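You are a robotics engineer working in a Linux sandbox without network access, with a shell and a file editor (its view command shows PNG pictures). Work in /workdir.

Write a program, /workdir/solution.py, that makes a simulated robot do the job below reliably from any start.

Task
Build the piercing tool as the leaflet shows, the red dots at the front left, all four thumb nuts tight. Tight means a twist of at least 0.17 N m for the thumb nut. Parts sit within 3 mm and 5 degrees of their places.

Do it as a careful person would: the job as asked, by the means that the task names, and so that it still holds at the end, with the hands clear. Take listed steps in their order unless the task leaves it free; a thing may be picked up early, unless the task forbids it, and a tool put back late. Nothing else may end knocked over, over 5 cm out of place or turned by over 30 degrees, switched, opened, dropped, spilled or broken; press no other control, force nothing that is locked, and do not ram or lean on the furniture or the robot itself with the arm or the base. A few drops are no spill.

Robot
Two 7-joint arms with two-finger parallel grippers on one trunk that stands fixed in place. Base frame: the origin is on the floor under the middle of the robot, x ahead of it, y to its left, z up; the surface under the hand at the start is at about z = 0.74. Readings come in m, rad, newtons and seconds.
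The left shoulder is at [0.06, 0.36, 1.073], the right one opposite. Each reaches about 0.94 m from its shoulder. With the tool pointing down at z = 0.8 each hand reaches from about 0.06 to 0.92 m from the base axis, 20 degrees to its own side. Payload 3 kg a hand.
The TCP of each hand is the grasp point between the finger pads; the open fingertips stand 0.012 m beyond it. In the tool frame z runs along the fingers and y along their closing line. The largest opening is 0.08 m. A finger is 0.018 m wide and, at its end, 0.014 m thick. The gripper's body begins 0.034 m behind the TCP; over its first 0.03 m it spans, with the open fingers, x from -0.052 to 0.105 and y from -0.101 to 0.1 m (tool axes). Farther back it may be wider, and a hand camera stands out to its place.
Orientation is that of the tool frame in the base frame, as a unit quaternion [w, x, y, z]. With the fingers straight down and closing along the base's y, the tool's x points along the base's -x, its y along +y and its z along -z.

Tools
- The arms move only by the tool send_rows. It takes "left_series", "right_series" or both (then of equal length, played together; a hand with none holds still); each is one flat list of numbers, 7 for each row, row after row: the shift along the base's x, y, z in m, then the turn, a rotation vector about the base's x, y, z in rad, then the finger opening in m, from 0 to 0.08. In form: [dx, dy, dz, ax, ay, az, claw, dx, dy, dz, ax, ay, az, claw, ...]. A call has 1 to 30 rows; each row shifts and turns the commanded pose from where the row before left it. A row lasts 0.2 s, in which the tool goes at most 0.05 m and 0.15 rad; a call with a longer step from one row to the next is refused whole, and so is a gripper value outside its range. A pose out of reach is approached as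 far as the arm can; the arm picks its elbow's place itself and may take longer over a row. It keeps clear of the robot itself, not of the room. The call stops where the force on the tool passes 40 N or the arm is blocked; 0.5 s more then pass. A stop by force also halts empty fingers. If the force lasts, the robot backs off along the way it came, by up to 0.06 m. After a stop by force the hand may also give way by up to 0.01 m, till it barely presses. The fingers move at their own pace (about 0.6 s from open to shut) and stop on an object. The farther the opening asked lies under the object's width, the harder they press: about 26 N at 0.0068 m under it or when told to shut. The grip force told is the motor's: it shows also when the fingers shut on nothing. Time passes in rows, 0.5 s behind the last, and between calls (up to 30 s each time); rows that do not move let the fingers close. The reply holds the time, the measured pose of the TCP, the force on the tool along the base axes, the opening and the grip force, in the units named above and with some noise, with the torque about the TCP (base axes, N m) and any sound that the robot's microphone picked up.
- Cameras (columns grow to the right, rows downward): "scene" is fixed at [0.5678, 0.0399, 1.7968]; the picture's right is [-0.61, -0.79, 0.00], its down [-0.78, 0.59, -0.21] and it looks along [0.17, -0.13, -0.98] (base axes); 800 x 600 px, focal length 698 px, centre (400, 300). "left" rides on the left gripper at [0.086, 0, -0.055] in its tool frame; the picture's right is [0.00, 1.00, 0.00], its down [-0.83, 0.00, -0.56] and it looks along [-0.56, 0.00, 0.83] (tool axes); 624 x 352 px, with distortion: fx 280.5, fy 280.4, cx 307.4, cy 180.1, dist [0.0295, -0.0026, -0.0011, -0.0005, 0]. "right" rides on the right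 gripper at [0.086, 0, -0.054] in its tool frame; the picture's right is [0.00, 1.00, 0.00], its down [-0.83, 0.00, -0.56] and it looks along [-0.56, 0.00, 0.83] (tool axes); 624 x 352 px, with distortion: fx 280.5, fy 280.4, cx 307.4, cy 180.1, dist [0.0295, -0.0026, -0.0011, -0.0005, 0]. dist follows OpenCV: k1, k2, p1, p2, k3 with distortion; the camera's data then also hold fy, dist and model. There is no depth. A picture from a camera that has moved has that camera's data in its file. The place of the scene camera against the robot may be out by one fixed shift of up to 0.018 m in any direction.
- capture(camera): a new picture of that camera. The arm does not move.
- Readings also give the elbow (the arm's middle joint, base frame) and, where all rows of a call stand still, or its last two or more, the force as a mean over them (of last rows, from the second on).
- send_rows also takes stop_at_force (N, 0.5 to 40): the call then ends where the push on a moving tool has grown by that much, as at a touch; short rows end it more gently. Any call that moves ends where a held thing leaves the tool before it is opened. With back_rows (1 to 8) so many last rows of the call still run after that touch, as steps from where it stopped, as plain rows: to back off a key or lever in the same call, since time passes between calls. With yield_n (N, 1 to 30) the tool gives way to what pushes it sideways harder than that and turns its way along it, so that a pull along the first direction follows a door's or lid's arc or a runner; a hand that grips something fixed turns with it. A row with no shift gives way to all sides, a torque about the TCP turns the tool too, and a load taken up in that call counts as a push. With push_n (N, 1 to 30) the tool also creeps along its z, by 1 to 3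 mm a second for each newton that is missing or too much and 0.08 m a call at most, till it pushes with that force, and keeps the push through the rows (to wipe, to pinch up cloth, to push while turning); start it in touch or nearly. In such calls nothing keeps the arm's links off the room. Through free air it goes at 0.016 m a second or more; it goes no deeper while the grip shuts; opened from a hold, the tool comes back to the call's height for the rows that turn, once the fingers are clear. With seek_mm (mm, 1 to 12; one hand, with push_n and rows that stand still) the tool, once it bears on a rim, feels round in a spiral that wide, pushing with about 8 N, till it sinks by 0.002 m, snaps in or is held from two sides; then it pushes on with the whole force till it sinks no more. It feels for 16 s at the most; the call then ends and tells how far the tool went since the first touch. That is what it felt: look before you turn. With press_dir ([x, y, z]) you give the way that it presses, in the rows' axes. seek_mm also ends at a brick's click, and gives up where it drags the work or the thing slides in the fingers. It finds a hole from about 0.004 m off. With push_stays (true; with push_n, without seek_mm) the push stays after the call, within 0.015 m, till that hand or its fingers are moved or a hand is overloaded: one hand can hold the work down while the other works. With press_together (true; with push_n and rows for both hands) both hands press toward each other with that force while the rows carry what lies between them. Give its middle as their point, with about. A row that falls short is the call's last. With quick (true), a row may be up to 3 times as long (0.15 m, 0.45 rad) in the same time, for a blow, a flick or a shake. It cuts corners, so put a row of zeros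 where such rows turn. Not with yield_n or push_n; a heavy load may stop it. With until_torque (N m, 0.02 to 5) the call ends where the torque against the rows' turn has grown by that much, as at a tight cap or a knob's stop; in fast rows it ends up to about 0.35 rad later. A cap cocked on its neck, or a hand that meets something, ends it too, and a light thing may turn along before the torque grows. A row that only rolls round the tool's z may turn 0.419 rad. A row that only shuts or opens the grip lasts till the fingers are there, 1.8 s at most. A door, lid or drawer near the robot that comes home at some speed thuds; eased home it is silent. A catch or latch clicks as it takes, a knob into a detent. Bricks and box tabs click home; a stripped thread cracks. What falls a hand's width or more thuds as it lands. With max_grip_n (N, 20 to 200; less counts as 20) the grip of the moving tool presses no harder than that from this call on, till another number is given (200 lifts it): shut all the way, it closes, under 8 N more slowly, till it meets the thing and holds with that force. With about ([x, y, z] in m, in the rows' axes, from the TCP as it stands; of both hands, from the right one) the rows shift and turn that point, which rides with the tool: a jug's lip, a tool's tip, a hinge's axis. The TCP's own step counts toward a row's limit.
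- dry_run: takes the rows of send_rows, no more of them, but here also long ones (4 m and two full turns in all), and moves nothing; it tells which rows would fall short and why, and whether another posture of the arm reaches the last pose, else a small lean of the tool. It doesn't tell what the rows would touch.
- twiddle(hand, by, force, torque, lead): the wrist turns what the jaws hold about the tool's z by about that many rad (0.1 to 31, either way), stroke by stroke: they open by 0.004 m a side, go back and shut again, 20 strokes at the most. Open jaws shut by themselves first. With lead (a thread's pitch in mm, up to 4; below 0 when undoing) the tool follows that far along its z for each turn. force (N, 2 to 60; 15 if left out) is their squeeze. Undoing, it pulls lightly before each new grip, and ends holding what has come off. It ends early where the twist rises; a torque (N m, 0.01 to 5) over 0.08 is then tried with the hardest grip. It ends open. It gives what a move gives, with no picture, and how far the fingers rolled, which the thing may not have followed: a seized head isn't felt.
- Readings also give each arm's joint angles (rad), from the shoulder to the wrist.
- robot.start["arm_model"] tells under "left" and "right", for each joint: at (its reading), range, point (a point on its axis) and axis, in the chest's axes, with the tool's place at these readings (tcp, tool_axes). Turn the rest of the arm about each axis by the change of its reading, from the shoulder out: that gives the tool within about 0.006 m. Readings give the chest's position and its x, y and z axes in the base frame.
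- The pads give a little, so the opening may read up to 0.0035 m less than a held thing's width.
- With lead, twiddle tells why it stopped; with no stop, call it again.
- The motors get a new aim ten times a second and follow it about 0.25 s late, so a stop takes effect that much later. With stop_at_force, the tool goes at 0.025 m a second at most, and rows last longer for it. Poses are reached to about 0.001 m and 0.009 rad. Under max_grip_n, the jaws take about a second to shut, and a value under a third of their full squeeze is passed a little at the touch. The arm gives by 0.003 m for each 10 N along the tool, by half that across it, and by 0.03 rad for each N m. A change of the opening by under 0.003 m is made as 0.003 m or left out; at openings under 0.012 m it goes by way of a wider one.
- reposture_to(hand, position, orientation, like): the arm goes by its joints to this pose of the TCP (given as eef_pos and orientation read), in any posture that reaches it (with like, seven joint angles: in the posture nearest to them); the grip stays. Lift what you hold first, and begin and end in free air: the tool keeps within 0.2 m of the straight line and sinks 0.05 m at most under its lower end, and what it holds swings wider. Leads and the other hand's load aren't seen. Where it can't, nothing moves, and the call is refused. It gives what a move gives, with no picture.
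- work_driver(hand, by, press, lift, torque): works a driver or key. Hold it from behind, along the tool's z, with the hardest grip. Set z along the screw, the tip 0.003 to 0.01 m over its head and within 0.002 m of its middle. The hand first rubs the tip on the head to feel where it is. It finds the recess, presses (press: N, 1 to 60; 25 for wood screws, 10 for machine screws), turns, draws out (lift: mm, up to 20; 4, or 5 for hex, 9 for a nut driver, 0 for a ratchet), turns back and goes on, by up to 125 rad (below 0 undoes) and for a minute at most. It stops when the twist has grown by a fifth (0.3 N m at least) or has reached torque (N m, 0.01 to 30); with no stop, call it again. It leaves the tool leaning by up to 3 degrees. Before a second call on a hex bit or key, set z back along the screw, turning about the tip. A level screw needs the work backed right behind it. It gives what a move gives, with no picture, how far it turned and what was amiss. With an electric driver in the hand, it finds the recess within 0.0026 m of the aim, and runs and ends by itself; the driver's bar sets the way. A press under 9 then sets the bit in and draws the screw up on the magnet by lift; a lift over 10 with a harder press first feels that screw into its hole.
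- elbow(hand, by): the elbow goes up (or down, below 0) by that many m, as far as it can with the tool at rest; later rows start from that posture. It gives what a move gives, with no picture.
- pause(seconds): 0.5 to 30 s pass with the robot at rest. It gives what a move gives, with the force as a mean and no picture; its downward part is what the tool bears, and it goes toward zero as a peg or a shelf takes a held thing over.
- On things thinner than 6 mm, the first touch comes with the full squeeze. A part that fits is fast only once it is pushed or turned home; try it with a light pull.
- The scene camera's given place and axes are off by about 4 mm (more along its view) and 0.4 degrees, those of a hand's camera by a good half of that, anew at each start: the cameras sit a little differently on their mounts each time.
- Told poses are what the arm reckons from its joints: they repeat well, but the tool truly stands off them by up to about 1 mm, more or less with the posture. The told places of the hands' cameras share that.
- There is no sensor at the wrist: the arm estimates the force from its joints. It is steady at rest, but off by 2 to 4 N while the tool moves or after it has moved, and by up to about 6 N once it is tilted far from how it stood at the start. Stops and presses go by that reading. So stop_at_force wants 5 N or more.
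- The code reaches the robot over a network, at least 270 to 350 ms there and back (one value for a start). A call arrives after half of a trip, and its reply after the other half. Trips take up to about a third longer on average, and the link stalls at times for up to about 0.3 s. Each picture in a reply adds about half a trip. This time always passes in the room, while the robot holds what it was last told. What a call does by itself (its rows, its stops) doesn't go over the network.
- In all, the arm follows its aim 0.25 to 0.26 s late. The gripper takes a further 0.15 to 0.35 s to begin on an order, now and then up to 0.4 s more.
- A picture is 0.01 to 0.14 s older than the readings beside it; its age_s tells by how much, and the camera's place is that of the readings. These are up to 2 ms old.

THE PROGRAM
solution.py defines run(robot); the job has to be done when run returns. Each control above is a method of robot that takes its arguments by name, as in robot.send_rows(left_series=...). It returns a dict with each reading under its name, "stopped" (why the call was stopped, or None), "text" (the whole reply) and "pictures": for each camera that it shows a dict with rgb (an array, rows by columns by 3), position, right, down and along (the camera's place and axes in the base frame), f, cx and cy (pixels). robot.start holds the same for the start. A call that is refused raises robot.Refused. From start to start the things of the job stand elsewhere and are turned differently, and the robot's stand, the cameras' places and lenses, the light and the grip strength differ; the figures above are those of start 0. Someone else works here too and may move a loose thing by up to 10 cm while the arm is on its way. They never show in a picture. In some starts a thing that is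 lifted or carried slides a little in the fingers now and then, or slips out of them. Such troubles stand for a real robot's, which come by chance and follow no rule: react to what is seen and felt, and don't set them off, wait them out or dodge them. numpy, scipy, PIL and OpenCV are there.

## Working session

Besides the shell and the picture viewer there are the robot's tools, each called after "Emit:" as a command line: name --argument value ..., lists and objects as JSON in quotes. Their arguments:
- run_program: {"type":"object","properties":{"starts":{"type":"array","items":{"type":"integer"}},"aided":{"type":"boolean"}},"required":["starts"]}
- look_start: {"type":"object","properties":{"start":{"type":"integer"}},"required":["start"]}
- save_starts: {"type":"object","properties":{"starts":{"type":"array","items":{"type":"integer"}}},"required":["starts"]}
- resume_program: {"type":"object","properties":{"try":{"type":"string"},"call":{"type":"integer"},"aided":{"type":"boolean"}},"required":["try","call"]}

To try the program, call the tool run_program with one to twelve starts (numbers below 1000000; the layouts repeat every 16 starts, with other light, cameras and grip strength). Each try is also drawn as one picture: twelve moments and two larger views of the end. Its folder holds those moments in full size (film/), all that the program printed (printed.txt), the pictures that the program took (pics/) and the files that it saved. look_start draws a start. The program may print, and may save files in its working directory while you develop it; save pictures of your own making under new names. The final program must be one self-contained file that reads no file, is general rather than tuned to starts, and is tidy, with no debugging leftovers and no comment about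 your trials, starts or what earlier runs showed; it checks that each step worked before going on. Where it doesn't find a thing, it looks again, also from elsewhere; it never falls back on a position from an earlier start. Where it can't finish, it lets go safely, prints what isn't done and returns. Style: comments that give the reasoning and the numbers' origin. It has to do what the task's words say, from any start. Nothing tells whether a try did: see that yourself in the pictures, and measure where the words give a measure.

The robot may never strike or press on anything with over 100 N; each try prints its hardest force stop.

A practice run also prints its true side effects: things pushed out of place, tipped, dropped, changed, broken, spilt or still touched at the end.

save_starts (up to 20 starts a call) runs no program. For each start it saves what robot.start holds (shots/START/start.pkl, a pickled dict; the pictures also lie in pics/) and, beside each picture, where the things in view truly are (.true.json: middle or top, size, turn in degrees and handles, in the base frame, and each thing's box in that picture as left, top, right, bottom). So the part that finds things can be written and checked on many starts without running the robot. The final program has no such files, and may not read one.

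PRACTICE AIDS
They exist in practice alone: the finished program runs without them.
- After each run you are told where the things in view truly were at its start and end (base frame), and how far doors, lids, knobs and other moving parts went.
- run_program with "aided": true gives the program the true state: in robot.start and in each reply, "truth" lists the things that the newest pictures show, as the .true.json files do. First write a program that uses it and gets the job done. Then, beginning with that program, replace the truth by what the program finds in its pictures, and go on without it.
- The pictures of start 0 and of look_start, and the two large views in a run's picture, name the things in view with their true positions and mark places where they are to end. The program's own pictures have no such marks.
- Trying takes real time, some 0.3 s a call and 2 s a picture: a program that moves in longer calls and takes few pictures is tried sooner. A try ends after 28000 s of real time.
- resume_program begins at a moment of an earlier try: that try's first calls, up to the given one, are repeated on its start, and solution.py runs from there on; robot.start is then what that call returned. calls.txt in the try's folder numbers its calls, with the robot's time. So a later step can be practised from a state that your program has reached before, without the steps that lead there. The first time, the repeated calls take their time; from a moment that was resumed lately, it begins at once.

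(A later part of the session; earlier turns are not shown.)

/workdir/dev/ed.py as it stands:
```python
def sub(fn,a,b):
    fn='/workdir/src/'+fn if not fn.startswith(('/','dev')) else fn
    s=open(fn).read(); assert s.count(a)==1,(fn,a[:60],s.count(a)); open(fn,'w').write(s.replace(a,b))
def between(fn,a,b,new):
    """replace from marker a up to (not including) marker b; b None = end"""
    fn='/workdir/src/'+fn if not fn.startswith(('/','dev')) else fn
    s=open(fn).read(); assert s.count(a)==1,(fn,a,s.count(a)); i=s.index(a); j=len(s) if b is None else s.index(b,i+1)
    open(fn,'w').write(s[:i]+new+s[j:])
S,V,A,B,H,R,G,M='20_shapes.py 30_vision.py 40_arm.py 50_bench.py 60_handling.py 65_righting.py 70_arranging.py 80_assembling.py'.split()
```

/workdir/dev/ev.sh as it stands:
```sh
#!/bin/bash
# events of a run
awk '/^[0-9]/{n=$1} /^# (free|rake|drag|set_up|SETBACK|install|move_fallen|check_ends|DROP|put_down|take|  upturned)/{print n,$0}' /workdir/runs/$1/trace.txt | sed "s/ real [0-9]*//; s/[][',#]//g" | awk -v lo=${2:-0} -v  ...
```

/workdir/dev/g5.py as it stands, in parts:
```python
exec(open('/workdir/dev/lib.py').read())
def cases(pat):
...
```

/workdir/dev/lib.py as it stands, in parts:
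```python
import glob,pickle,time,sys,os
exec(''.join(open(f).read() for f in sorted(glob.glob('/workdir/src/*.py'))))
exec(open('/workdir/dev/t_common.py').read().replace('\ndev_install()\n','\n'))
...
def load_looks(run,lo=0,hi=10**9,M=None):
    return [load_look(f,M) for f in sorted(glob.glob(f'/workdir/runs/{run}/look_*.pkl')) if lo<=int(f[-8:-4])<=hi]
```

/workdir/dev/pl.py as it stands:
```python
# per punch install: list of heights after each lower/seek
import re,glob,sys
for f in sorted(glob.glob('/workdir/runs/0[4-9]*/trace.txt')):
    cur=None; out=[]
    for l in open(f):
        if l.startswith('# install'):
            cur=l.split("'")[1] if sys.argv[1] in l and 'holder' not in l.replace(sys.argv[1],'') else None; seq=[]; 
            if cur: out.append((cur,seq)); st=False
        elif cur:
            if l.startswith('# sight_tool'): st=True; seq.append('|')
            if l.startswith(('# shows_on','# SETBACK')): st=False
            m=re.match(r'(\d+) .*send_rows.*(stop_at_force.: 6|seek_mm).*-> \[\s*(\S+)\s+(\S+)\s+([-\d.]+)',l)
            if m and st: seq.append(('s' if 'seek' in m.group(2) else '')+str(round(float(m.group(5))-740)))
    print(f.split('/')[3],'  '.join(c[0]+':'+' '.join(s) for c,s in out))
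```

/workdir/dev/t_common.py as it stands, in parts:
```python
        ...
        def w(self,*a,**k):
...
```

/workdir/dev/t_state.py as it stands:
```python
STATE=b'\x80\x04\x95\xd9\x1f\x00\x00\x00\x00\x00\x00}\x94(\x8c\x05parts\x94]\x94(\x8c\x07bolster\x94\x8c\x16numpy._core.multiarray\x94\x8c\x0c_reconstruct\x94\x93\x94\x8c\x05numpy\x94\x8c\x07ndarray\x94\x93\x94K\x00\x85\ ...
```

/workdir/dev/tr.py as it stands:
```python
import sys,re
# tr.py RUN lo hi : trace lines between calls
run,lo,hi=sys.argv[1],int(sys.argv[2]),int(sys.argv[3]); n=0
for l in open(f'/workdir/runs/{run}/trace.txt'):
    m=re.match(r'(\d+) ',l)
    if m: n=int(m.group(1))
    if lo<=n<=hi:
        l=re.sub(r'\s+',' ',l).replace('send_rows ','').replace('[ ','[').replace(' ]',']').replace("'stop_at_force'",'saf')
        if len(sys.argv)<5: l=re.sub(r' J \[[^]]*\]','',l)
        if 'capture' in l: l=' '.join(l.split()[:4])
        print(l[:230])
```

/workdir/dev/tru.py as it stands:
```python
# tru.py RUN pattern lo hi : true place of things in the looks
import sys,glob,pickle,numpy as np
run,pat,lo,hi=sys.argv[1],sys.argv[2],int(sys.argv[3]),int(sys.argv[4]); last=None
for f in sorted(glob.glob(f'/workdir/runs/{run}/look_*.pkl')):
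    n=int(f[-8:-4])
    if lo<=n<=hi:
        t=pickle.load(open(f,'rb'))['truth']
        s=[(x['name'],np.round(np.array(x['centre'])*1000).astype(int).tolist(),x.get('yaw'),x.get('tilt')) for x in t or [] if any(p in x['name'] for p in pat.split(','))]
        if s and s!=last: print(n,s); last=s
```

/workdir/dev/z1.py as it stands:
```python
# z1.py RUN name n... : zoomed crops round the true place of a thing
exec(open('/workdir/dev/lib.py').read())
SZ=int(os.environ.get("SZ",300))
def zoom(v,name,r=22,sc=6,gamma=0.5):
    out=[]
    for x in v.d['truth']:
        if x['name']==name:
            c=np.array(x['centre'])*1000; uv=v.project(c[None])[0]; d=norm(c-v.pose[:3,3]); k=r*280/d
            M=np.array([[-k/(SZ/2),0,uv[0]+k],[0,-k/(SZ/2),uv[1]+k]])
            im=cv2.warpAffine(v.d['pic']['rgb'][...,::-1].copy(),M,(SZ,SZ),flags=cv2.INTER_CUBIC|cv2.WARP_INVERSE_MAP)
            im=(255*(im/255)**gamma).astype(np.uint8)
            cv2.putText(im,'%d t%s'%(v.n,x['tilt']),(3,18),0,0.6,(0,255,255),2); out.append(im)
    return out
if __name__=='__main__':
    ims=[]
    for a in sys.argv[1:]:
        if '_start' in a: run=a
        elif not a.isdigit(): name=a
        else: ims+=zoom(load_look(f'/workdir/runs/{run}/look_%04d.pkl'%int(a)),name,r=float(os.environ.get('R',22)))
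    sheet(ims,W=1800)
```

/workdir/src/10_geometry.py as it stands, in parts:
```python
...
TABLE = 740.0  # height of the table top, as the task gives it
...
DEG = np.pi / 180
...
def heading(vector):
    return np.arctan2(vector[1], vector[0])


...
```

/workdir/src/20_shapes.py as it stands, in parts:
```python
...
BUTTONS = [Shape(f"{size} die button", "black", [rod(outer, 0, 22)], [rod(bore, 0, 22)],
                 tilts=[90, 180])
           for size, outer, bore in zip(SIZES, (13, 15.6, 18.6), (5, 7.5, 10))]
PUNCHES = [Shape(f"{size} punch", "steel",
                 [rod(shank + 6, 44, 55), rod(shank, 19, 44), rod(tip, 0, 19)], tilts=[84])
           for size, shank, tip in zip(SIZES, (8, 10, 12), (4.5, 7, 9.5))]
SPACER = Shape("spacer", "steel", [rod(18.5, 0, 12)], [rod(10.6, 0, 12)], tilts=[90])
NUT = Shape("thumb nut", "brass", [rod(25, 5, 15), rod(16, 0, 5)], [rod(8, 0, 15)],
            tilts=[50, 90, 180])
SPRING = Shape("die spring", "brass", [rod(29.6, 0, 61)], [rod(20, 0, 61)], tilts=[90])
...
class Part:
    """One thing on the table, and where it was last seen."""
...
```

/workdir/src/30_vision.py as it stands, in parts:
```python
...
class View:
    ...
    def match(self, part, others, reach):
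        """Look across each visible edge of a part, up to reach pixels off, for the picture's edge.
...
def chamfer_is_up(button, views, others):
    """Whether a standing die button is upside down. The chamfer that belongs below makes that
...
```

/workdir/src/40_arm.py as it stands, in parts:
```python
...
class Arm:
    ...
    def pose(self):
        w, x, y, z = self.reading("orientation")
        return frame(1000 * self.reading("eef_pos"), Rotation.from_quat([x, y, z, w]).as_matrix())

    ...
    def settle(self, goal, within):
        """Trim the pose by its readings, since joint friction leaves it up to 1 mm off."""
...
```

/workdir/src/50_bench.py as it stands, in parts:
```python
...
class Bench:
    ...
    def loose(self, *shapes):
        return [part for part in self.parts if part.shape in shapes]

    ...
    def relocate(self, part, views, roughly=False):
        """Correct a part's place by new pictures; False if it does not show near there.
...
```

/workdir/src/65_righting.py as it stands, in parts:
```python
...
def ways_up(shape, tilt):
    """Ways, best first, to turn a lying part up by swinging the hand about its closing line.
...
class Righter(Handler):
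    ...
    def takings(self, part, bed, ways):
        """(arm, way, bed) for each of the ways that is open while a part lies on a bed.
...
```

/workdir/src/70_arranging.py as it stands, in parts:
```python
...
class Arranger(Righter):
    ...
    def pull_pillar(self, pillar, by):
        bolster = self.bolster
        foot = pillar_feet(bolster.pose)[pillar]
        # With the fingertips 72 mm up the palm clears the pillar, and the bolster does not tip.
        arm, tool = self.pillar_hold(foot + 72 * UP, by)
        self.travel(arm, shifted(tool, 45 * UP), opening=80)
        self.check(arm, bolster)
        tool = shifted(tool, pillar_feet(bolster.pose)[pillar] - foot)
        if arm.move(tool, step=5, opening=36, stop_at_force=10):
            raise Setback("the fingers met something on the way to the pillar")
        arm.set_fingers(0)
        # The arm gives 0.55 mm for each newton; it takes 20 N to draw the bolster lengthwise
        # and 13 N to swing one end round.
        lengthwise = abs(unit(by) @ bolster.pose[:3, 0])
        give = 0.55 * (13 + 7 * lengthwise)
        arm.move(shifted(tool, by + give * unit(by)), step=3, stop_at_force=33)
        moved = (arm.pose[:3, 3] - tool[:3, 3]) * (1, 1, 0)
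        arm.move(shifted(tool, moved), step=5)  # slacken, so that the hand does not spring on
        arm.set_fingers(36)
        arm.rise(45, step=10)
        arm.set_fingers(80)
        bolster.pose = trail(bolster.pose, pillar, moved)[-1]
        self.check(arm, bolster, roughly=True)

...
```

```bash
cd /workdir && python3 - <<'E'
exec(open('dev/ed.py').read())
sub(G,"step=3, stop_at_force=33)","step=3)")
E
tail -5 runs/053_start99/printed.txt; dev/ev.sh 053_start99 430; python3 dev/tr.py 053_start99 620 630 | cut -c1-170; python3 dev/tru.py 053_start99 "large die" 430 700; ls runs/053_start99 | grep -v "look_\|state_"
```

```text
setback: the bolster does not get to its site
DROP large die button 445 436  install large die button
436  take left large die button 
445  DROP large die button
445  SETBACK dev
502  install large die button
502  check_ends large die button
525  free large die button
525  set_up large die button 
527  take left large die button 
535  put_down left  
548  check_ends large die button
571  free large die button
571  set_up large die button 
573  take left large die button 
582  put_down left  
595  free large die button
595  set_up large die button 
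597  take left large die button 
604  put_down left  
617  free large die button
617  set_up large die button 
619  take left large die button 
626  put_down left  
620 1208.3 l 10 [259.47 -263.03 -227.9] 80.0 -> [659.1 187. 822.9] F [-1.1, 1.6, -1.7] w 79.9 0.1 
621 1209.8 l 2 [0. -0. -15.18] 80.0 {saf: 15} -> [659.6 187.3 807.7] F [-0.8, 0.4, -0.1] w 79.9 0.0 
622 1209.8 capture l
# support large die button [0.59 0.22] [668.02 200.66 749.19] 
# support large die button [0.58 0.22] [668.02 200.66 749.19] 
# support large die button [0.55 0.22] [667.97 200.75 749.19] 
# support large die button [0.59 0.28] [668.05 200.58 749.19] 
# support large die button [0.56 0.22] [667.81 200.96 749.19] 
# support large die button [0.61 0.28] [668.05 200.57 749.19] 
# support large die button [0.26 0.17] [667.21 200.87 749.19] 
# support large die button [0.57 0.22] [668. 200.68 749.19] 
# support large die button [0.57 0.22] [668.04 200.65 749.19] 
# support large die button [0.59 0.22] [667.99 200.68 749.19] 
# support large die button [0.59 0.22] [668.02 200.67 749.19] 
# support large die button [0.57 0.22] [667.84 200.92 749.19] 
# support large die button [0.62 0.28] [668.03 200.58 749.19] 
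# support large die button [0.55 0.22] [667.96 200.82 749.19] 
623 1212.2 l 1 [0. 0. 0.] 28.6 -> [659.6 187.3 807.9] F [-0.7, 0.3, -0.2] w 28.8 0.0 
624 1215.8 l 14 [0.36 1.32 -50.] 28.6 {saf: 10} -> [660.2 188.1 756.9] F [-0.4, 1.6, -0.7] w 28.8 0.1 
625 1217.3 l 1 [0. 0. 0.] 0.0 -> [660.2 188.2 757.] F [-0.2, 1.8, -0.4] w 18.0 38.3 
626 1218.7 l 3 [0. 0. 15.] 0.0 -> [659.9 188. 772.4] F [-0.4, 1.6, -1.4] w 18.0 37.7 
# put_down ['left', '', ''] real 1085 
627 1220.1 l 2 [0. 0. 47.97] 0.0 -> [659.6 188.8 819.8] F [-0.5, 2.0, -2.5] w 18.0 38.2 
440 [('large die button', [764, 133, 751], -64.0, 0)]
454 [('large die button', [766, 163, 751], 52.0, 180)]
539 [('large die button', [660, 190, 763], -31.0, 180)]
546 [('large die button', [660, 190, 751], -31.0, 180)]
586 [('large die button', [659, 191, 763], -178.0, 100)]
593 [('large die button', [658, 190, 750], 129.0, 90)]
608 [('large die button', [660, 191, 762], -35.0, 90)]
615 [('large die button', [662, 192, 750], -31.0, 90)]
calls.txt
film
film.png
pics
printed.txt
solution.py
trace.txt
```

```bash
cd /workdir && dev/ev.sh 053_start110 520 760; python3 dev/tr.py 053_start110 540 547 | cut -c1-170;  python3 dev/tru.py 053_start110 "spacer" 530 620
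```

```text
534  install left spacer
534  take left spacer 
545  DROP spacer
545  SETBACK dev
695  install left spacer
695  take left spacer 
720  install right spacer
720  free spacer
720  set_up spacer 
720  rake spacer
720  SETBACK no hand can get at the spacer
540 1081.1 l 9 [-0.22 0.23 -30.] 28.5 {saf: 10} -> [615.6 13.7 754.1] F [-0.9, 0.1, 1.4] w 28.9 0.1 
541 1082.4 l 1 [-1.35 -0.1 0.4] 28.5 -> [613.9 14. 754.1] F [1.4, 0.6, -0.6] w 28.9 0.0 
542 1084.1 l 1 [0. 0. 0.] 0.0 -> [613.9 14.1 754.] F [1.5, 0.6, -0.6] w 17.8 34.4 
543 1085.8 l 3 [0. 0. 15.] 0.0 -> [614. 14.2 769.] F [0.8, -0.2, 0.7] w 17.8 33.7 
544 1087.5 l 3 [0. 0. 73.5] 0.0 -> [613.2 14.1 843.2] F [1.4, 0.4, -1.9] w 17.8 33.7 
545 1090.3 l 6 [90.04 8.05 0.] 25.8 -> [703.5 21.9 843.1] F [0.4, 0.9, -0.1] w 25.5 0.1 
# DROP spacer 
# SETBACK dev 
# let_go ['left'] real 1328 
546 1091.8 l 1 [0. 0. 0.] 35.5 -> [703.5 21.9 843.1] F [0.5, 1.0, -0.2] w 35.5 0.1 {'heard': 'thud, thud, thud, thud'} 
547 1094.5 l 8 [0. 0. 56.9] 35.5 -> [703.9 21.5 899.6] F [-0.2, 1.2, -3.2] w 35.5 0.1 
# let_go ['right'] real 1330 
538 [('spacer', [615, 14, 746], -94.0, 0), ('spacer', [603, 103, 746], -69.0, 0)]
554 [('spacer', [403, 698, 10], -123.0, 90), ('spacer', [603, 103, 746], -69.0, 0)]
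```

```bash
cd /workdir && tail -4 runs/053_start99/calls.txt; ls runs/053_start99 | wc -l; du -sh runs/053_start99 runs/053_start96; ls runs/053_start99/look_* | tail -2; cat > dev/c9.py <<'E'
exec(open('/workdir/dev/lib.py').read().replace("exec(''.join(open(f).read()","exec(''.join(open(f).read().replace('np.power(contrasts, 3)) > 0.3','np.power(contrasts, 3))')"))
import re
for f in sorted(glob.glob('/workdir/runs/05*/trace.txt')):
    run=f.split('/')[3]; n=0; ev=[]
    for l in open(f):
        if m:=re.match(r'(\d+) ',l): n=int(m.group(1))
        elif re.match('# (check_ends|free|take|SETBACK|set_up)',l): ev.append((n,l))
    for (a,l),(b,_) in zip(ev,ev[1:]):
        if 'check_ends' in l:
            name=l.split("'")[1]; g=load_looks(run,a+1,b)
            if not g: continue
            job=g[-1].job; p=[p for p in job.parts if p.name==name][0]; ok=job.relocate(p,g,True); o=[q for q in job.parts if q is not p]
            t=[x['tilt'] for v in g for x in v.d['truth'] if x['name']==name]
            print(run,a,name,len(g),ok,'true',t[:1],round(float(chamfer_is_up(p,g,o)),2),[round(float(chamfer_is_up(p,[v],o)),2) for v in g])
E
python3 dev/c9.py
```

```text
625 1217.3 s send_rows
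626 1218.7 s send_rows
627 1220.1 s send_rows
628 1226.5 s send_rows
143
126M	runs/053_start99
324M	runs/053_start96
runs/053_start99/look_0615.pkl
runs/053_start99/look_0622.pkl
053_start101 577 small die button 7 True true [0] -0.07 [-0.15, 0.05, 0.1, 0.31, 0.4, -0.05, 0.05]
053_start101 816 medium die button 7 True true [0] 0.09 [0.2, 0.06, 0.05, 0.26, -0.0, 0.06, 0.14]
053_start101 944 large die button 6 True true [0] 0.12 [0.38, 0.96, 0.99, -0.06, -0.1, 0.07]
053_start107 431 large die button 6 True true [0] -0.09 [0.02, 0.14, 0.54, -0.15, 0.09, -0.24]
053_start96 594 small die button 6 False true [180] -0.59 [-0.71, -0.03, -0.27, -1.15, -0.22, -0.72]
053_start96 672 small die button 6 True true [180] 0.69 [0.73, 1.56, 1.54, 1.38, 1.47, 0.26]
053_start96 765 small die button 6 True true [0] 0.1 [0.14, 1.46, 0.66, 0.78, 0.25, -0.19]
053_start96 953 medium die button 7 True true [0] 0.07 [-0.1, 0.18, 0.76, -0.03, 0.21, 0.16, 0.49]
053_start98 447 medium die button 6 True true [0] 0.13 [0.24, 0.23, 0.17, -0.01, 0.05, 0.06]
053_start98 616 large die button 7 True true [180] 0.75 [0.65, 0.82, 0.77, 1.35, 1.25, 0.78, 0.9]
053_start98 691 large die button 7 True true [0] 0.09 [-0.02, 0.21, 0.12, 0.66, 0.56, 0.08, 0.21]
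053_start99 502 large die button 6 True true [180] 0.6 [0.56, 0.66, 0.71, 1.04, 1.15, 0.62]
053_start99 548 large die button 6 True true [180] 0.62 [0.63, 0.78, 0.95, 0.5, 0.88, 0.55]
```

```bash
cd /workdir && cat > dev/c10.py <<'E'
exec(open('/workdir/dev/lib.py').read())
for n in (539,546,571,586,593,600,608,615,622):
  for v in load_looks('053_start99',n,n):
    job=v.job; p=job.loose(BUTTONS[2])[0]
    if not v.arm.load: job.relocate(p,[v],True)
    up=ways_up(p.shape,90*DEG)
    q=Part(p.shape,p.pose); q.settle(p.tilt,TABLE); p.pose=q.pose; v.arm.load=None
    print(n,p.middle,round(p.tilt/DEG),round(heading(p.pose[:3,2])/DEG),len(up),len(list(job.takings(p,p.bed,up))),len(ways_up(p.shape,p.tilt)),len(list(job.takings(p,p.bed,ways_up(p.shape,p.tilt)))))
for sh in BUTTONS+[SPACER,NUT,SPRING]+PUNCHES:
  for t in sh.tilts[1:]:
    print(sh.name,round(t/DEG),[(round(np.arcsin(w.taking[0,2])/DEG),round(np.arcsin(w.placing[0,2])/DEG),round(heading(-w.taking[:3,0])/DEG),round(np.arccos(w.place[2,2])/DEG)) for w in ways_up(sh,t)])
E
python3 dev/c10.py
```

```text
539 [660.22 189.7  751.  ] 180 -163 10 78 5 36
546 [659.71 189.28 751.  ] 180 90 10 69 5 32
571 [660.1  189.81 751.  ] 180 153 10 76 5 37
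586 [659.59 190.57 749.19] 90 39 10 0 10 0
593 [658.26 189.56 749.19] 90 40 10 0 10 0
600 [659.28 190.87 749.19] 90 40 10 0 10 0
608 [659.52 189.27 749.19] 90 -121 10 12 10 12
615 [661.4  190.22 749.19] 90 -121 10 12 10 12
622 [661.95 191.42 749.19] 90 -124 10 12 10 12
small die button 90 [(-28, 50, 180, 12), (-24, 54, 180, 12), (-48, 30, 0, 12), (-52, 32, 0, 6), (-20, 58, 180, 12), (-44, 34, 0, 12), (-16, 62, 180, 12)]
small die button 180 [(-28, 52, 180, 100), (-52, 28, 0, 100), (-32, 48, 180, 100), (-48, 32, 0, 100)]
medium die button 90 [(-28, 48, 180, 14), (-48, 28, 0, 14), (-44, 32, 0, 14), (-24, 52, 180, 14), (-52, 31, 0, 7), (-20, 56, 180, 14), (-16, 60, 180, 14), (-12, 64, 180, 14)]
medium die button 180 [(-52, 28, 0, 100), (-28, 52, 180, 100), (-32, 48, 180, 100), (-48, 32, 0, 100), (-24, 56, 180, 100)]
large die button 90 [(-44, 30, 0, 16), (-28, 46, 180, 16), (-48, 26, 0, 16), (-52, 30, 0, 8), (-20, 54, 180, 16), (-24, 50, 180, 16), (-40, 34, 0, 16), (-16, 58, 180, 16), (-32, 42, 180, 16), (-12, 62, 180, 16)]
large die button 180 [(-28, 52, 180, 100), (-52, 28, 0, 100), (-32, 48, 180, 100), (-48, 32, 0, 100), (-24, 56, 180, 100)]
spacer 90 [(-24, 43, 180, 23), (-28, 39, 180, 23), (-20, 47, 180, 23), (-40, 27, 0, 23), (-16, 51, 180, 23), (-44, 23, 0, 23), (-48, 19, 0, 23), (-36, 31, 0, 23), (-52, 15, 0, 23), (-32, 35, 180, 23), (-12, 55, 180, 23)]
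thumb nut 50 [(-16, 15, 0, 19), (-16, 15, 180, 19), (-20, 21, 0, 9), (-20, 21, 180, 9), (-12, 19, 0, 19), (-12, 19, 180, 19), (-24, 26, 0, 0), (-24, 26, 180, 0), (-28, 22, 0, 0), (-28, 22, 180, 0), (-32, 9, 0, 9), (-36, 5, 0, 9), (-40, 1, 0, 9), (-48, 2, 0, 0), (-44, 6, 0, 0), (-52, -2, 0, 0), (-32, 18, 180, 0)]
thumb nut 90 [(-24, 47, 180, 19), (-28, 43, 180, 19), (-20, 51, 180, 19), (-44, 27, 0, 19), (-48, 23, 0, 19), (-40, 31, 0, 19), (-52, 19, 0, 19), (-32, 39, 180, 19), (-16, 55, 180, 19)]
thumb nut 180 [(-52, 28, 0, 100), (-28, 52, 180, 100), (-48, 32, 0, 100)]
die spring 90 [(-44, 46, 0, 0), (-48, 42, 0, 0), (-40, 50, 0, 0), (-52, 38, 0, 0), (-36, 49, 0, 5), (-32, 58, 180, 0), (-28, 62, 180, 0), (-32, 48, 0, 10), (-24, 66, 180, 0), (-28, 52, 0, 10), (-20, 70, 180, 0), (-16, 74, 180, 0), (-12, 78, 180, 0)]
small punch 84 [(-40, 44, 0, 0), (-44, 40, 0, 0), (-48, 36, 0, 0), (-28, 56, 180, 0), (-24, 60, 180, 0), (-36, 48, 0, 0), (-20, 64, 180, 0), (-52, 32, 0, 0), (-16, 68, 180, 0), (-12, 72, 180, 0)]
medium punch 84 [(-40, 44, 0, 0), (-44, 40, 0, 0), (-48, 36, 0, 0), (-28, 56, 180, 0), (-36, 48, 0, 0), (-52, 32, 0, 0), (-24, 60, 180, 0), (-12, 72, 180, 0), (-20, 64, 180, 0), (-16, 68, 180, 0), (-32, 52, 180, 0)]
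large punch 84 [(-40, 44, 0, 0), (-44, 40, 0, 0), (-48, 36, 0, 0), (-28, 56, 180, 0), (-52, 32, 0, 0), (-20, 64, 180, 0), (-36, 48, 0, 0), (-24, 60, 180, 0), (-16, 68, 180, 0), (-12, 72, 180, 0), (-32, 52, 180, 0)]
```

```bash
cd /workdir && dev/ev.sh 053_start96 290 700 | tr '\n' ';'; python3 dev/tru.py 053_start96 "small die" 290 700 | sed "s/'small die button', //" | tr '\n' ';'; echo; dev/ev.sh 053_start96 1100 | tr '\n' ';' | sed 's/punch holder/PH/g'; python3 dev/tru.py 053_start96 "holder" 1100 1800 | sed "s/'punch holder', //" | tr '\n' ';'
```

```text
297  DROP small die button;297  SETBACK dev;352  install small die button;352  free small die button ;352  set_up small die button ;352  rake small die button;353  drag left small die button  ;377  SETBACK the small die button does not show where it should be;432  install small die button;432  free small die button;432  set_up small die button ;432  rake small die button;433  drag left small die button  ;456  SETBACK the small die button does not show where it should be;509  install small die button;509  free small die button;509  set_up small die button ;509  take right thumb nut ;517  put_down right  ;528  free small die button;528  set_up small die button ;528  take left die spring ;536  put_down left  ;547  free small die button;547  set_up small die button ;549  take left small die button ;558  put_down left  ;571  free small die button;571  set_up small die button ;573  take left small die button ;581  put_down left  ;594  check_ends small die button;617  SETBACK the small die button does not show where it should be;672  install small die button;672  check_ends small die button;695  free small die button;695  set_up small die button ;697  take left small die button ;291 [([678, 186, 751], -86.0, 0)];306 [([648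, 16, 747], -3.0, 90)];369 [([633, 56, 747], -2.0, 90)];448 [([618, 56, 747], 178.0, 90)];562 [([598, 60, 759], -46.0, 89)];569 [([598, 61, 747], -46.0, 90)];585 [([599, 60, 764], 150.0, 167)];597 [([645, 124, 751], 157.0, 180)];
1111  install lower left thumb nut;1111  take right thumb nut ;1131  install lower right thumb nut;1131  take right thumb nut ;1151  install left die spring;1151  take left die spring ;1170  install right die spring;1170  take left die spring ;1190  install PH;1190  take right PH ;1203  SETBACK the PH has slid too far to be carried over the tool;1206  put_down right  ;1207  SETBACK what was held has slipped out;1262  install PH;1262  take right PH ;1272  DROP PH;1272  SETBACK dev;1325  install PH;1325  free PH;1325  rake PH;1326  drag right PH  ;1343  free PH;1343  rake PH;1344  drag right PH  ;1361  free PH;1361  rake PH;1362  drag right PH  ;1378  free PH;1378  drag right PH  ;1395  free PH;1395  rake PH;1396  drag right PH  ;1413  free PH;1413  drag right PH  ;1430  free PH;1430  rake PH;1431  drag right PH  ;1447  free PH;1447  drag right PH  ;1464  free PH;1464  rake PH;1465  drag right PH  ;1481  free PH;1481  drag right PH  ;1498  SETBACK no hand can bring the PH to its seat;1552  install PH;1552  free PH;1552  rake PH;1553  drag right PH  ;1570  free PH;1570  drag right PH  ;1587  free PH;1587  rake PH;1588  drag right PH  ;1604  free PH;1604  drag right PH  ;1621  free PH;1621  rake PH;1622  drag right PH  ;1638  free PH;1638  drag right PH  ;1655  free PH;1655  rake PH;1656  drag right PH  ;1672  free PH;1672  drag right PH  ;1689  free PH;1689  rake PH;1690  drag right PH  ;1706  free PH;1706  drag right PH  ;1722  SETBACK no hand can bring the PH to its seat;1722  SETBACK 5 attempts have failed;1105 [([767, -509, 761], -16.0, 0)];1203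 [([644, -47, 875], -90.0, 1)];1216 [([788, -187, 761], -93.0, 0)];1281 [([771, -151, 761], -96.0, 0)];1343 [([794, -133, 761], -96.0, 0)];1361 [([789, -105, 761], -96.0, 0)];1378 [([794, -76, 761], -96.0, 0)];1395 [([791, -105, 761], -96.0, 0)];1413 [([796, -77, 761], -95.0, 0)];1430 [([791, -108, 761], -96.0, 0)];1447 [([796, -79, 761], -96.0, 0)];1464 [([791, -108, 761], -96.0, 0)];1481 [([797, -80, 761], -95.0, 0)];1498 [([791, -109, 761], -96.0, 0)];1570 [([797, -81, 761], -95.0, 0)];1587 [([792, -110, 761], -96.0, 0)];1604 [([797, -82, 761], -95.0, 0)];1621 [([792, -110, 761], -96.0, 0)];1638 [([796, -80, 761], -96.0, 0)];1655 [([791, -109, 761], -96.0, 0)];1672 [([796, -82, 761], -96.0, 0)];1689 [([792, -112, 761], -96.0, 0)];1706 [([798, -85, 761], -95.0, 0)];1722 [([792, -114, 761], -96.0, 0)];
```

```bash
cd /workdir && python3 dev/tr.py 053_start96 1196 1208 | cut -c1-160 | grep -v support;  python3 dev/tr.py 053_start96 1268 1273 | cut -c1-160 | grep -v support; ls runs/053_start96/film
```

```text
1196 2536.3 r 1 [0. 0. 0.] 54.0 -> [766.9 -509.5 784.8] F [-0.6, -1.2, 0.0] w 54.0 0.0 
1197 2539.2 r 9 [0.39 -0.09 -30.] 54.0 {saf: 10} -> [767.5 -509.3 755.1] F [-1.7, -0.4, -0.3] w 54.0 0.0 
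1198 2541.3 r 1 [0. 0. 0.] 0.0 -> [767.5 -509.3 755.1] F [-2.1, -0.7, -0.4] w 44.0 30.3 
1199 2542.9 r 3 [0. 0. 15.] 0.0 -> [767.7 -509.8 769.] F [-1.6, -1.7, -4.9] w 44.0 29.8 
1200 2545.2 r 5 [0. 0. 116.6] 0.0 -> [767.3 -509.2 886.1] F [-1.5, -1.8, -6.2] w 43.8 30.2 
1201 2550.2 r 20 [-124.09 461.82 0.] 0.0 -> [643.7 -47.5 885.7] F [-0.6, -0.6, -5.8] w 43.8 29.9 
1202 2551.6 r 1 [0. -0. -10.] 0.0 {saf: 15} -> [643.7 -47.3 876.5] F [-1.4, -0.2, -5.1] w 43.8 30.3 
1203 2551.6 capture r
# measure_grip ['right', ''] real 2413 
# grip change [0.65 -0.37 5.76] [0.3 0.68 -0.27] 
# SETBACK the punch holder has slid too far to be carried over the tool 
# let_go ['left'] real 2413 
1204 2554.3 l 1 [0. 0. 0.] 49.6 -> [400.3 448.9 1048.8] F [0.4, -0.7, -1.3] w 49.6 0.1 
1205 2555.6 l 1 [0. 0. 0.] 49.6 -> [400.3 449. 1048.8] F [0.5, -0.7, -1.3] w 49.6 0.0 
# let_go ['right'] real 2416 
1206 2557.8 r 6 [0. 0. 23.5] 0.0 {saf: 20} -> [643.4 -47.5 899.6] F [-0.3, -1.2, -5.5] w 43.8 30.4 
# put_down ['right', '', ''] real 2418 
1207 2561.0 r 10 [166.26 -162.94 -27.14] 0.0 -> [804.9 -205.7 873.4] F [-0.8, -1.8, 0.4] w 0.0 22.9 stopped in row 10 (right hand): the held thing left the tool
# SETBACK what was held has slipped out 
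# let_go ['left'] real 2421 
1208 2562.4 l 1 [0. 0. 0.] 59.6 -> [400.3 449. 1048.8] F [0.1, -0.2, -1.2] w 59.6 0.0 
1268 2701.2 r 13 [0.38 -0.35 -45.] 54.0 {saf: 10} -> [787.9 -186.9 753.5] F [-0.9, -0.5, -1.1] w 54.0 0.0 
1269 2703.1 r 1 [0. 0. 0.] 0.0 -> [787.7 -187. 753.5] F [-0.5, -0.7, -0.8] w 44.0 30.0 
1270 2704.7 r 3 [0. 0. 15.] 0.0 -> [787.5 -186.9 768.3] F [-1.2, -1.8, -7.2] w 44.0 29.9 
1271 2706.8 r 5 [0. 0. 115.] 0.0 -> [787.6 -187.2 882.8] F [-1.4, -1.8, -5.3] w 44.0 30.3 
1272 2708.8 r 5 [-80.71 78.15 0.] 52.0 -> [707.4 -109.2 883.4] F [-0.2, -2.1, -1.7] w 52.0 0.1 {'heard': 'thud'} 
# DROP punch holder 
# SETBACK dev 
# let_go ['left'] real 2518 
1273 2710.0 l 1 [0. 0. 0.] 80.0 -> [398. 448.4 1048.9] F [1.2, -1.5, 1.0] w 79.6 0.1 
00_0s.png
01_110s.png
02_178s.png
03_357s.png
04_548s.png
05_948s.png
06_1168s.png
07_1596s.png
08_1988s.png
09_2714s.png
10_3168s.png
11_3661s.png
```

View /workdir/runs/053_start96/film.png

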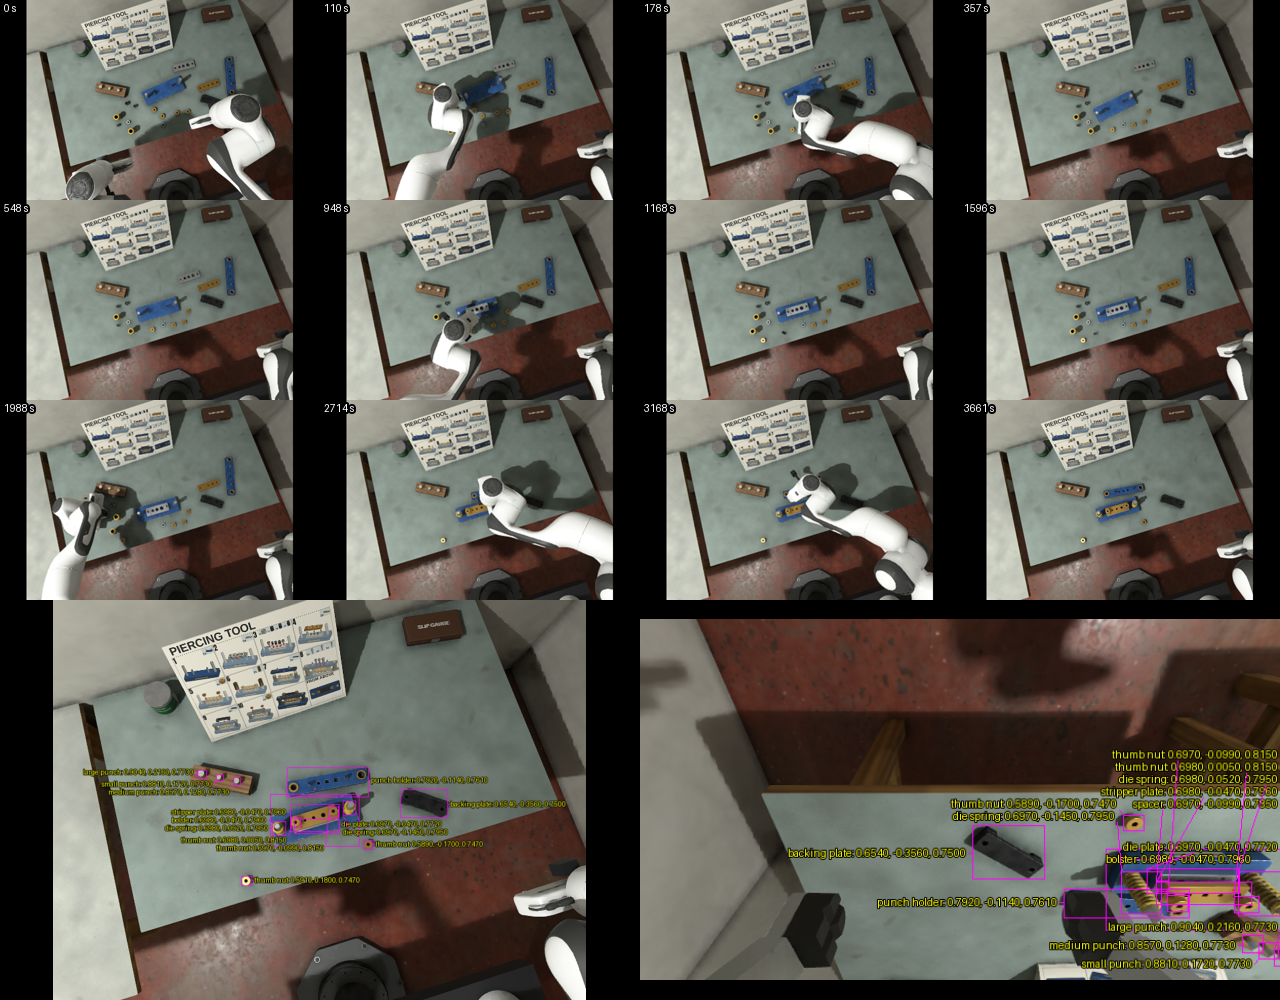

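```bash
cd /workdir && dev/ev.sh 053_start97 500 | tr '\n' ';' | sed 's/medium die button/MB/g'; python3 dev/tru.py 053_start97 "medium die" 500 1000 | sed "s/'medium die button', //" | tr '\n' ';'; echo; python3 dev/tr.py 053_start97 532 552 | cut -c1-160
```

```text
517  install MB;517  take left MB ;559  SETBACK the MB does not show on its seat;611  install MB;611  free MB ;611  set_up MB ;613  take right MB ;622  SETBACK the fingers met something on the way to the MB;780  install MB;780  free MB ;780  set_up MB ;782  take left MB ;787  SETBACK the fingers met something on the way to the MB;938  install MB;938  free MB ;938  set_up MB ;940  take left MB ;948  put_down left  ;953  SETBACK something is in the way where the MB was to be put down;955  put_down left  ;977  SETBACK the MB does not show where it should be;977  SETBACK 5 attempts have failed;521 [([741, 162, 751], -67.0, 0)];529 [([705, -25, 798], -78.0, 0)];540 [([704, -23, 801], -79.0, 23)];547 [([705, -28, 784], -70.0, 49)];952 [([617, 139, 757], -137.0, 50)];958 [([598, 201, 758], -178.0, 50)];965 [([589, 205, 748], -104.0, 90)];
532 1082.7 l 7 [0. 0. -13.] 0.0 {saf: 6} -> [704.1 -27. 802.2] F [0.9, -0.5, -1.3] w 15.6 28.2 stopped in row 5 (left hand): the force on the tool changed by as
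533 1090.7 l 1 [0. 0. 0.] 0.0 {'push_n': 8, 'seek_mm': 2.5, 'press_dir': [0, 0, -1]} -> [707. -26.5 801.2] F [-0.4, -1.6, 0.4] w 15.6 27.8 stopped in row 1 (lef
534 1092.4 l 5 [0. 0. -8.02] 0.0 {saf: 6} -> [706.9 -26.6 801.2] F [0.0, -1.8, 0.7] w 15.6 28.1 stopped in row 4 (left hand): the force on the tool changed by a
535 1103.2 l 1 [0. 0. 0.] 0.0 {'push_n': 8, 'seek_mm': 2.5, 'press_dir': [0, 0, -1]} -> [708.6 -27.6 799.4] F [-2.4, -0.1, 0.6] w 15.6 28.3 stopped in row 1 (le
536 1104.9 l 4 [-4.12 0.68 10.78] 0.0 {saf: 15} -> [705.5 -27. 809.6] F [-0.1, -0.4, -1.8] w 15.6 28.0 
537 1106.0 l 1 [0. 0. 11.22] 0.0 -> [705.3 -27.1 820.7] F [-0.9, -0.6, -2.5] w 15.6 27.8 
538 1107.1 l 1 [0.23 -0.09 0.] 0.0 -> [705.6 -27.1 821.] F [-0.3, -0.8, -2.6] w 15.6 28.8 
539 1108.4 l 1 [0. 0. -10.] 0.0 {saf: 15} -> [705.6 -27.1 811.5] F [-0.4, -1.5, -2.9] w 15.6 28.2 
540 1108.4 capture l
# measure_grip ['left', ''] real 1064 
# support medium die button [0.26 0.56] [705.85 -27.31 789.47] 
# support medium die button [0.11 0.89] [705.85 -27.31 784.98] 
# support medium die button [0.11 0.61] [705.89 -27.47 788.12] 
# grip change [0. 0. 0.] [0. 0. 0.] 
# sight_tool [''] real 1064 
# support bolster [0.65 0.58] [705.48 -29.35 740.6] 
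541 1110.2 l 1 [0.5 -0.01 -1.4] 0.0 -> [705.3 -26.9 809.8] F [-0.3, -1.4, -2.9] w 15.6 27.8 
542 1111.3 l 1 [-0.09 -0.13 -3.8] 0.0 -> [705.7 -27.1 806.2] F [0.3, -1.9, -1.1] w 15.6 28.0 
543 1113.7 l 7 [0. 0. -13.] 0.0 {saf: 6} -> [706.1 -27.9 799.2] F [1.5, -3.0, -0.1] w 15.6 27.5 stopped in row 7 (left hand): the force on the tool changed by a
544 1131.2 l 1 [0. 0. 0.] 0.0 {'push_n': 8, 'seek_mm': 2.5, 'press_dir': [0, 0, -1]} -> [707.9 -31.3 796.9] F [-0.8, -0.6, 8.0] w 15.6 28.3 {'the left tool went
545 1133.1 l 1 [0. 0. 0.] 25.6 -> [708. -31.2 796.8] F [-0.6, 0.8, 0.6] w 25.5 0.1 
546 1135.1 l 4 [0. 0. 25.] 25.6 -> [707. -30.5 816.7] F [-1.1, -0.6, 0.9] w 25.5 0.0 
547 1135.1 capture l
# shows_on ['medium die button', '', ''] real 1312 
# support medium die button [0.1 0.78] [705.13 -27.35 764.28] 
# support medium die button [0.09 0.72] [704.84 -27.51 768.22] 
# support medium die button [0.16 0.83] [704.64 -27.62 773.66] 
# seen False 
548 1138.0 l 1 [0. 0. 14.1] 25.6 -> [706.9 -30.2 830.1] F [-0.8, -2.0, 1.5] w 25.5 0.0 
549 1141.2 l 10 [-2.49 3.95 0.] 80.0 -> [705.6 -26.8 829.9] F [-1.4, -0.5, -0.1] w 79.8 0.1 
550 1142.5 l 1 [-0.19 -0.55 -3.9] 80.0 {saf: 15} -> [704.9 -26.9 826.9] F [-3.4, -0.7, 0.9] w 79.8 0.1 
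551 1142.5 capture l
# shows_on ['medium die button', '', ''] real 1316 
# support medium die button [0.09 0.67] [705.47 -27.83 766.36] 
# support medium die button [0.16 0.67] [705.48 -27.48 769.79] 
# support medium die button [0.29 0.33] [705.46 -27.31 773.12] 
# seen False 
552 1145.0 l 1 [0. 0. 17.] 80.0 -> [705.7 -26.3 843.8] F [-1.3, -0.2, 0.4] w 79.8 0.0 
```

```bash
cd /workdir && python3 dev/tr.py 053_start97 517 532 | cut -c1-140;  python3 dev/pl.py "button" | grep -v "start[0-9]* $" | sed 's/_start/_/; s/  / /g' | cut -c1-120; grep -h "^533 \|^535 " runs/053_start97/trace.txt | sed 's/.*stopped//'; R=30 python3 dev/z1.py 053_start97 "medium die button" 521 529 540 547 551
```

```text
517 1052.7 l 8 [2.2 2.88 35.] 0.0 -> [703.9 -3.4 819.4] F [-0.5, -1.8, -1.1] w 0.0 21.8 
# install ['medium die button'] real 1021 
# shows_on ['medium die button', '', ''] real 1021 
# seen False 
# choose ['medium die button'] real 1022 
# chose left [740.55 161.83 751.] tilt 0 
# take ['left', 'medium die button', ''] real 1023 
518 1054.9 l 3 [0. 0. 64.] 0.0 -> [704. -3.1 882.2] F [-1.3, -0.4, -1.1] w 0.0 22.2 
519 1056.7 l 4 [36.25 164.73 0.] 80.0 -> [740. 161.7 883.2] F [-1.9, -3.0, -0.4] w 80.2 0.1 
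520 1061.1 l 8 [0. 0. -90.] 80.0 {saf: 15} -> [739.9 161.8 793.2] F [-1.9, -1.9, 0.0] w 80.2 0.1 
521 1061.1 capture l
# support medium die button [0.71 0.78] [741.25 160.49 740.] 
522 1063.6 l 1 [0. 0. 0.] 25.6 -> [739.9 161.7 793.4] F [-1.7, -1.8, 0.0] w 25.1 0.0 
523 1066.3 l 9 [0.69 -1.34 -30.] 25.6 {saf: 10} -> [741.2 160.2 763.4] F [-2.6, -2.3, -1.8] w 25.1 0.0 
524 1067.8 l 1 [0. 0. 0.] 0.0 -> [741.1 160.1 763.5] F [-2.5, -2.5, -1.9] w 15.6 27.9 
525 1069.3 l 3 [0. 0. 15.] 0.0 -> [740.8 160.4 778.2] F [-1.6, -2.6, -1.9] w 15.6 27.7 
526 1071.3 l 5 [0. 0. 113.5] 0.0 -> [741. 160.6 891.4] F [0.6, -0.6, -1.9] w 15.6 27.8 
527 1073.8 l 8 [-36. -187.63 0.] 0.0 -> [704.6 -28.5 891.7] F [-0.2, 1.1, -1.6] w 15.6 27.4 
528 1077.9 l 7 [0.64 1.36 -80.2] 0.0 {saf: 15} -> [704.8 -26.5 810.5] F [0.3, 0.1, -1.4] w 15.6 28.4 
529 1077.9 capture l
# measure_grip ['left', ''] real 1034 
# support medium die button [0.34 0.44] [704.81 -26.23 787.6] 
# support medium die button [0.16 0.61] [704.81 -26.23 780.11] 
# support medium die button [0.37 0.56] [705.14 -26.82 787.1] 
# grip change [-0.67 0.1 -0.1] [0.04 -0.2 -0.] 
# sight_tool [''] real 1034 
# support bolster [0.64 0.59] [705.03 -29.27 740.79] 
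530 1079.7 l 1 [-0.77 0.22 -1.32] 0.0 -> [704.9 -26.6 809.8] F [0.2, 0.0, -2.0] w 15.6 28.5 
531 1080.8 l 1 [-0.42 -0.32 -3.62] 0.0 -> [704.2 -26.5 806.9] F [0.3, -0.7, -2.0] w 15.6 28.0 
532 1082.7 l 7 [0. 0. -13.] 0.0 {saf: 6} -> [704.1 -27. 802.2] F [0.9, -0.5, -1.3] w 15.6 28.2 stopped in row 5 (left hand): the force on th
041_64 s:| 64 s58 m:| 59 s56 l: l:| 59 s55
041_65 s: s: s:| 61 s54 m:| 59 s56 l:| 59 s54
041_66 s:| 60 s57 m:| 59 s57 l:| 58 s56
041_67 s:| 59 s54 m:| 61 s56 l:| 59 s55
041_68 s:| 59 s52 m:| 61 s58 l:| 59 s54
041_70 s:| 62 s56 m:| 62 s58 l:| 60 s56
041_71 s:| 59 s56 m:| 60 s55 l:| 60 s56
044_66 s:| 61 s55 m:| 61 s57 l:| 61 s54
044_68 s:| 59 s53 m:| 59 s57 l:| 61 s55
044_69 s:| 61 s53 m: m:| 61 s54 l:| 62 s56
044_71 s:| 62 s56 m:| 60 s54 l:| 61 s55
044_72 s:| 63 s57 m:| 60 s55 l:| 58 s55
044_74 s:| 62 s55 m:| 60 s56 l:| 62 s58
044_75 s:| 59 s56 m:| 60 s56 l:| 59 s57
044_77 s:| 60 s55 m:| 60 s56 l:| 62 s56
044_78 s:| 60 s52 s: m:| 60 s56 l:| 62 s60 60 s56
044_79 s:| 60 s57 m:| 61 s55 l:| 60 s57
048_80 s: s: s:| 61 s55 s: s:| 62 s56 s: s: s:| 61 s58 57 s57 | 60 s57 57 s56
048_81 s:| 59 s53 m:| 60 s56 l: l:| 59 s57
048_82 s:| 60 s56 m:| 60 s55 l:| 59 s56
048_83 s:| 57 s53 m: m: m:| 59 s54 l:| 61 s57
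048_84 s:| 60 s56 m: m:| 59 s56 l:| 58 s54
048_85 s:| 58 s54 m:| 68 s62 l:| 62 s56
048_87 s:| 60 s55 m:| 60 s56 l:| 59 s56
048_89 s:| 58 s55 m:| 61 s56 l:| 59 s55
048_92 s:| 61 s55 m:| 58 s56 l: l:| 60 s56
048_93 s:| 59 s54 m:| 60 s57 l:| 62 s55
048_95 s:| 61 s56 m:| 59 s57 57 s55 l:| 59 s55
050_80 s: s:| 59 s54
053_100 s:| 58 s53 m:| 59 s56 l:| 59 s56 56 s54
053_101 s: s:| 58 s56 m: m: m:| 59 s55 l: l:| 62 s57
053_102 s:| 58 s56 m:| 61 s57 l:| 58 s55
053_104 s:| 61 s56 m:| 60 s56 56 s55 l:| 61 s59 59 s57
053_106 s:| 62 s57 m:| 58 s56 l:| 60 s56
053_107 s:| 58 s54 m:| 58 s54 l:| 60 s56
053_110 s:| 58 s53 m:| 59 s54 l:| 59 s55
053_111 s:| 58 s56 m:| 61 s56 l:| 58 s55
053_96 s: s: s: s: s:| 59 s54 m: m:| 58 s55 l:| 60 s58
053_97 s:| 58 s53 m:| 62 s61 61 s59 | 59 s57 m: m: m:
053_98 s:| 58 s52 m:| 59 s54 l: l:| 60 s55
053_99 s:| 58 s55 m:| 59 s54 l: l:
 in row 1 (left hand): it sank and bears again, or is held from two sides; the commanded pose is now th {'the left tool went since the first touch': [0.0025, 0.0011, -0.0009]}
 in row 1 (left hand): it sank and bears again, or is held from two sides; the commanded pose is now th {'the left tool went since the first touch': [0.0017, -0.0008, -0.0016]}
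```

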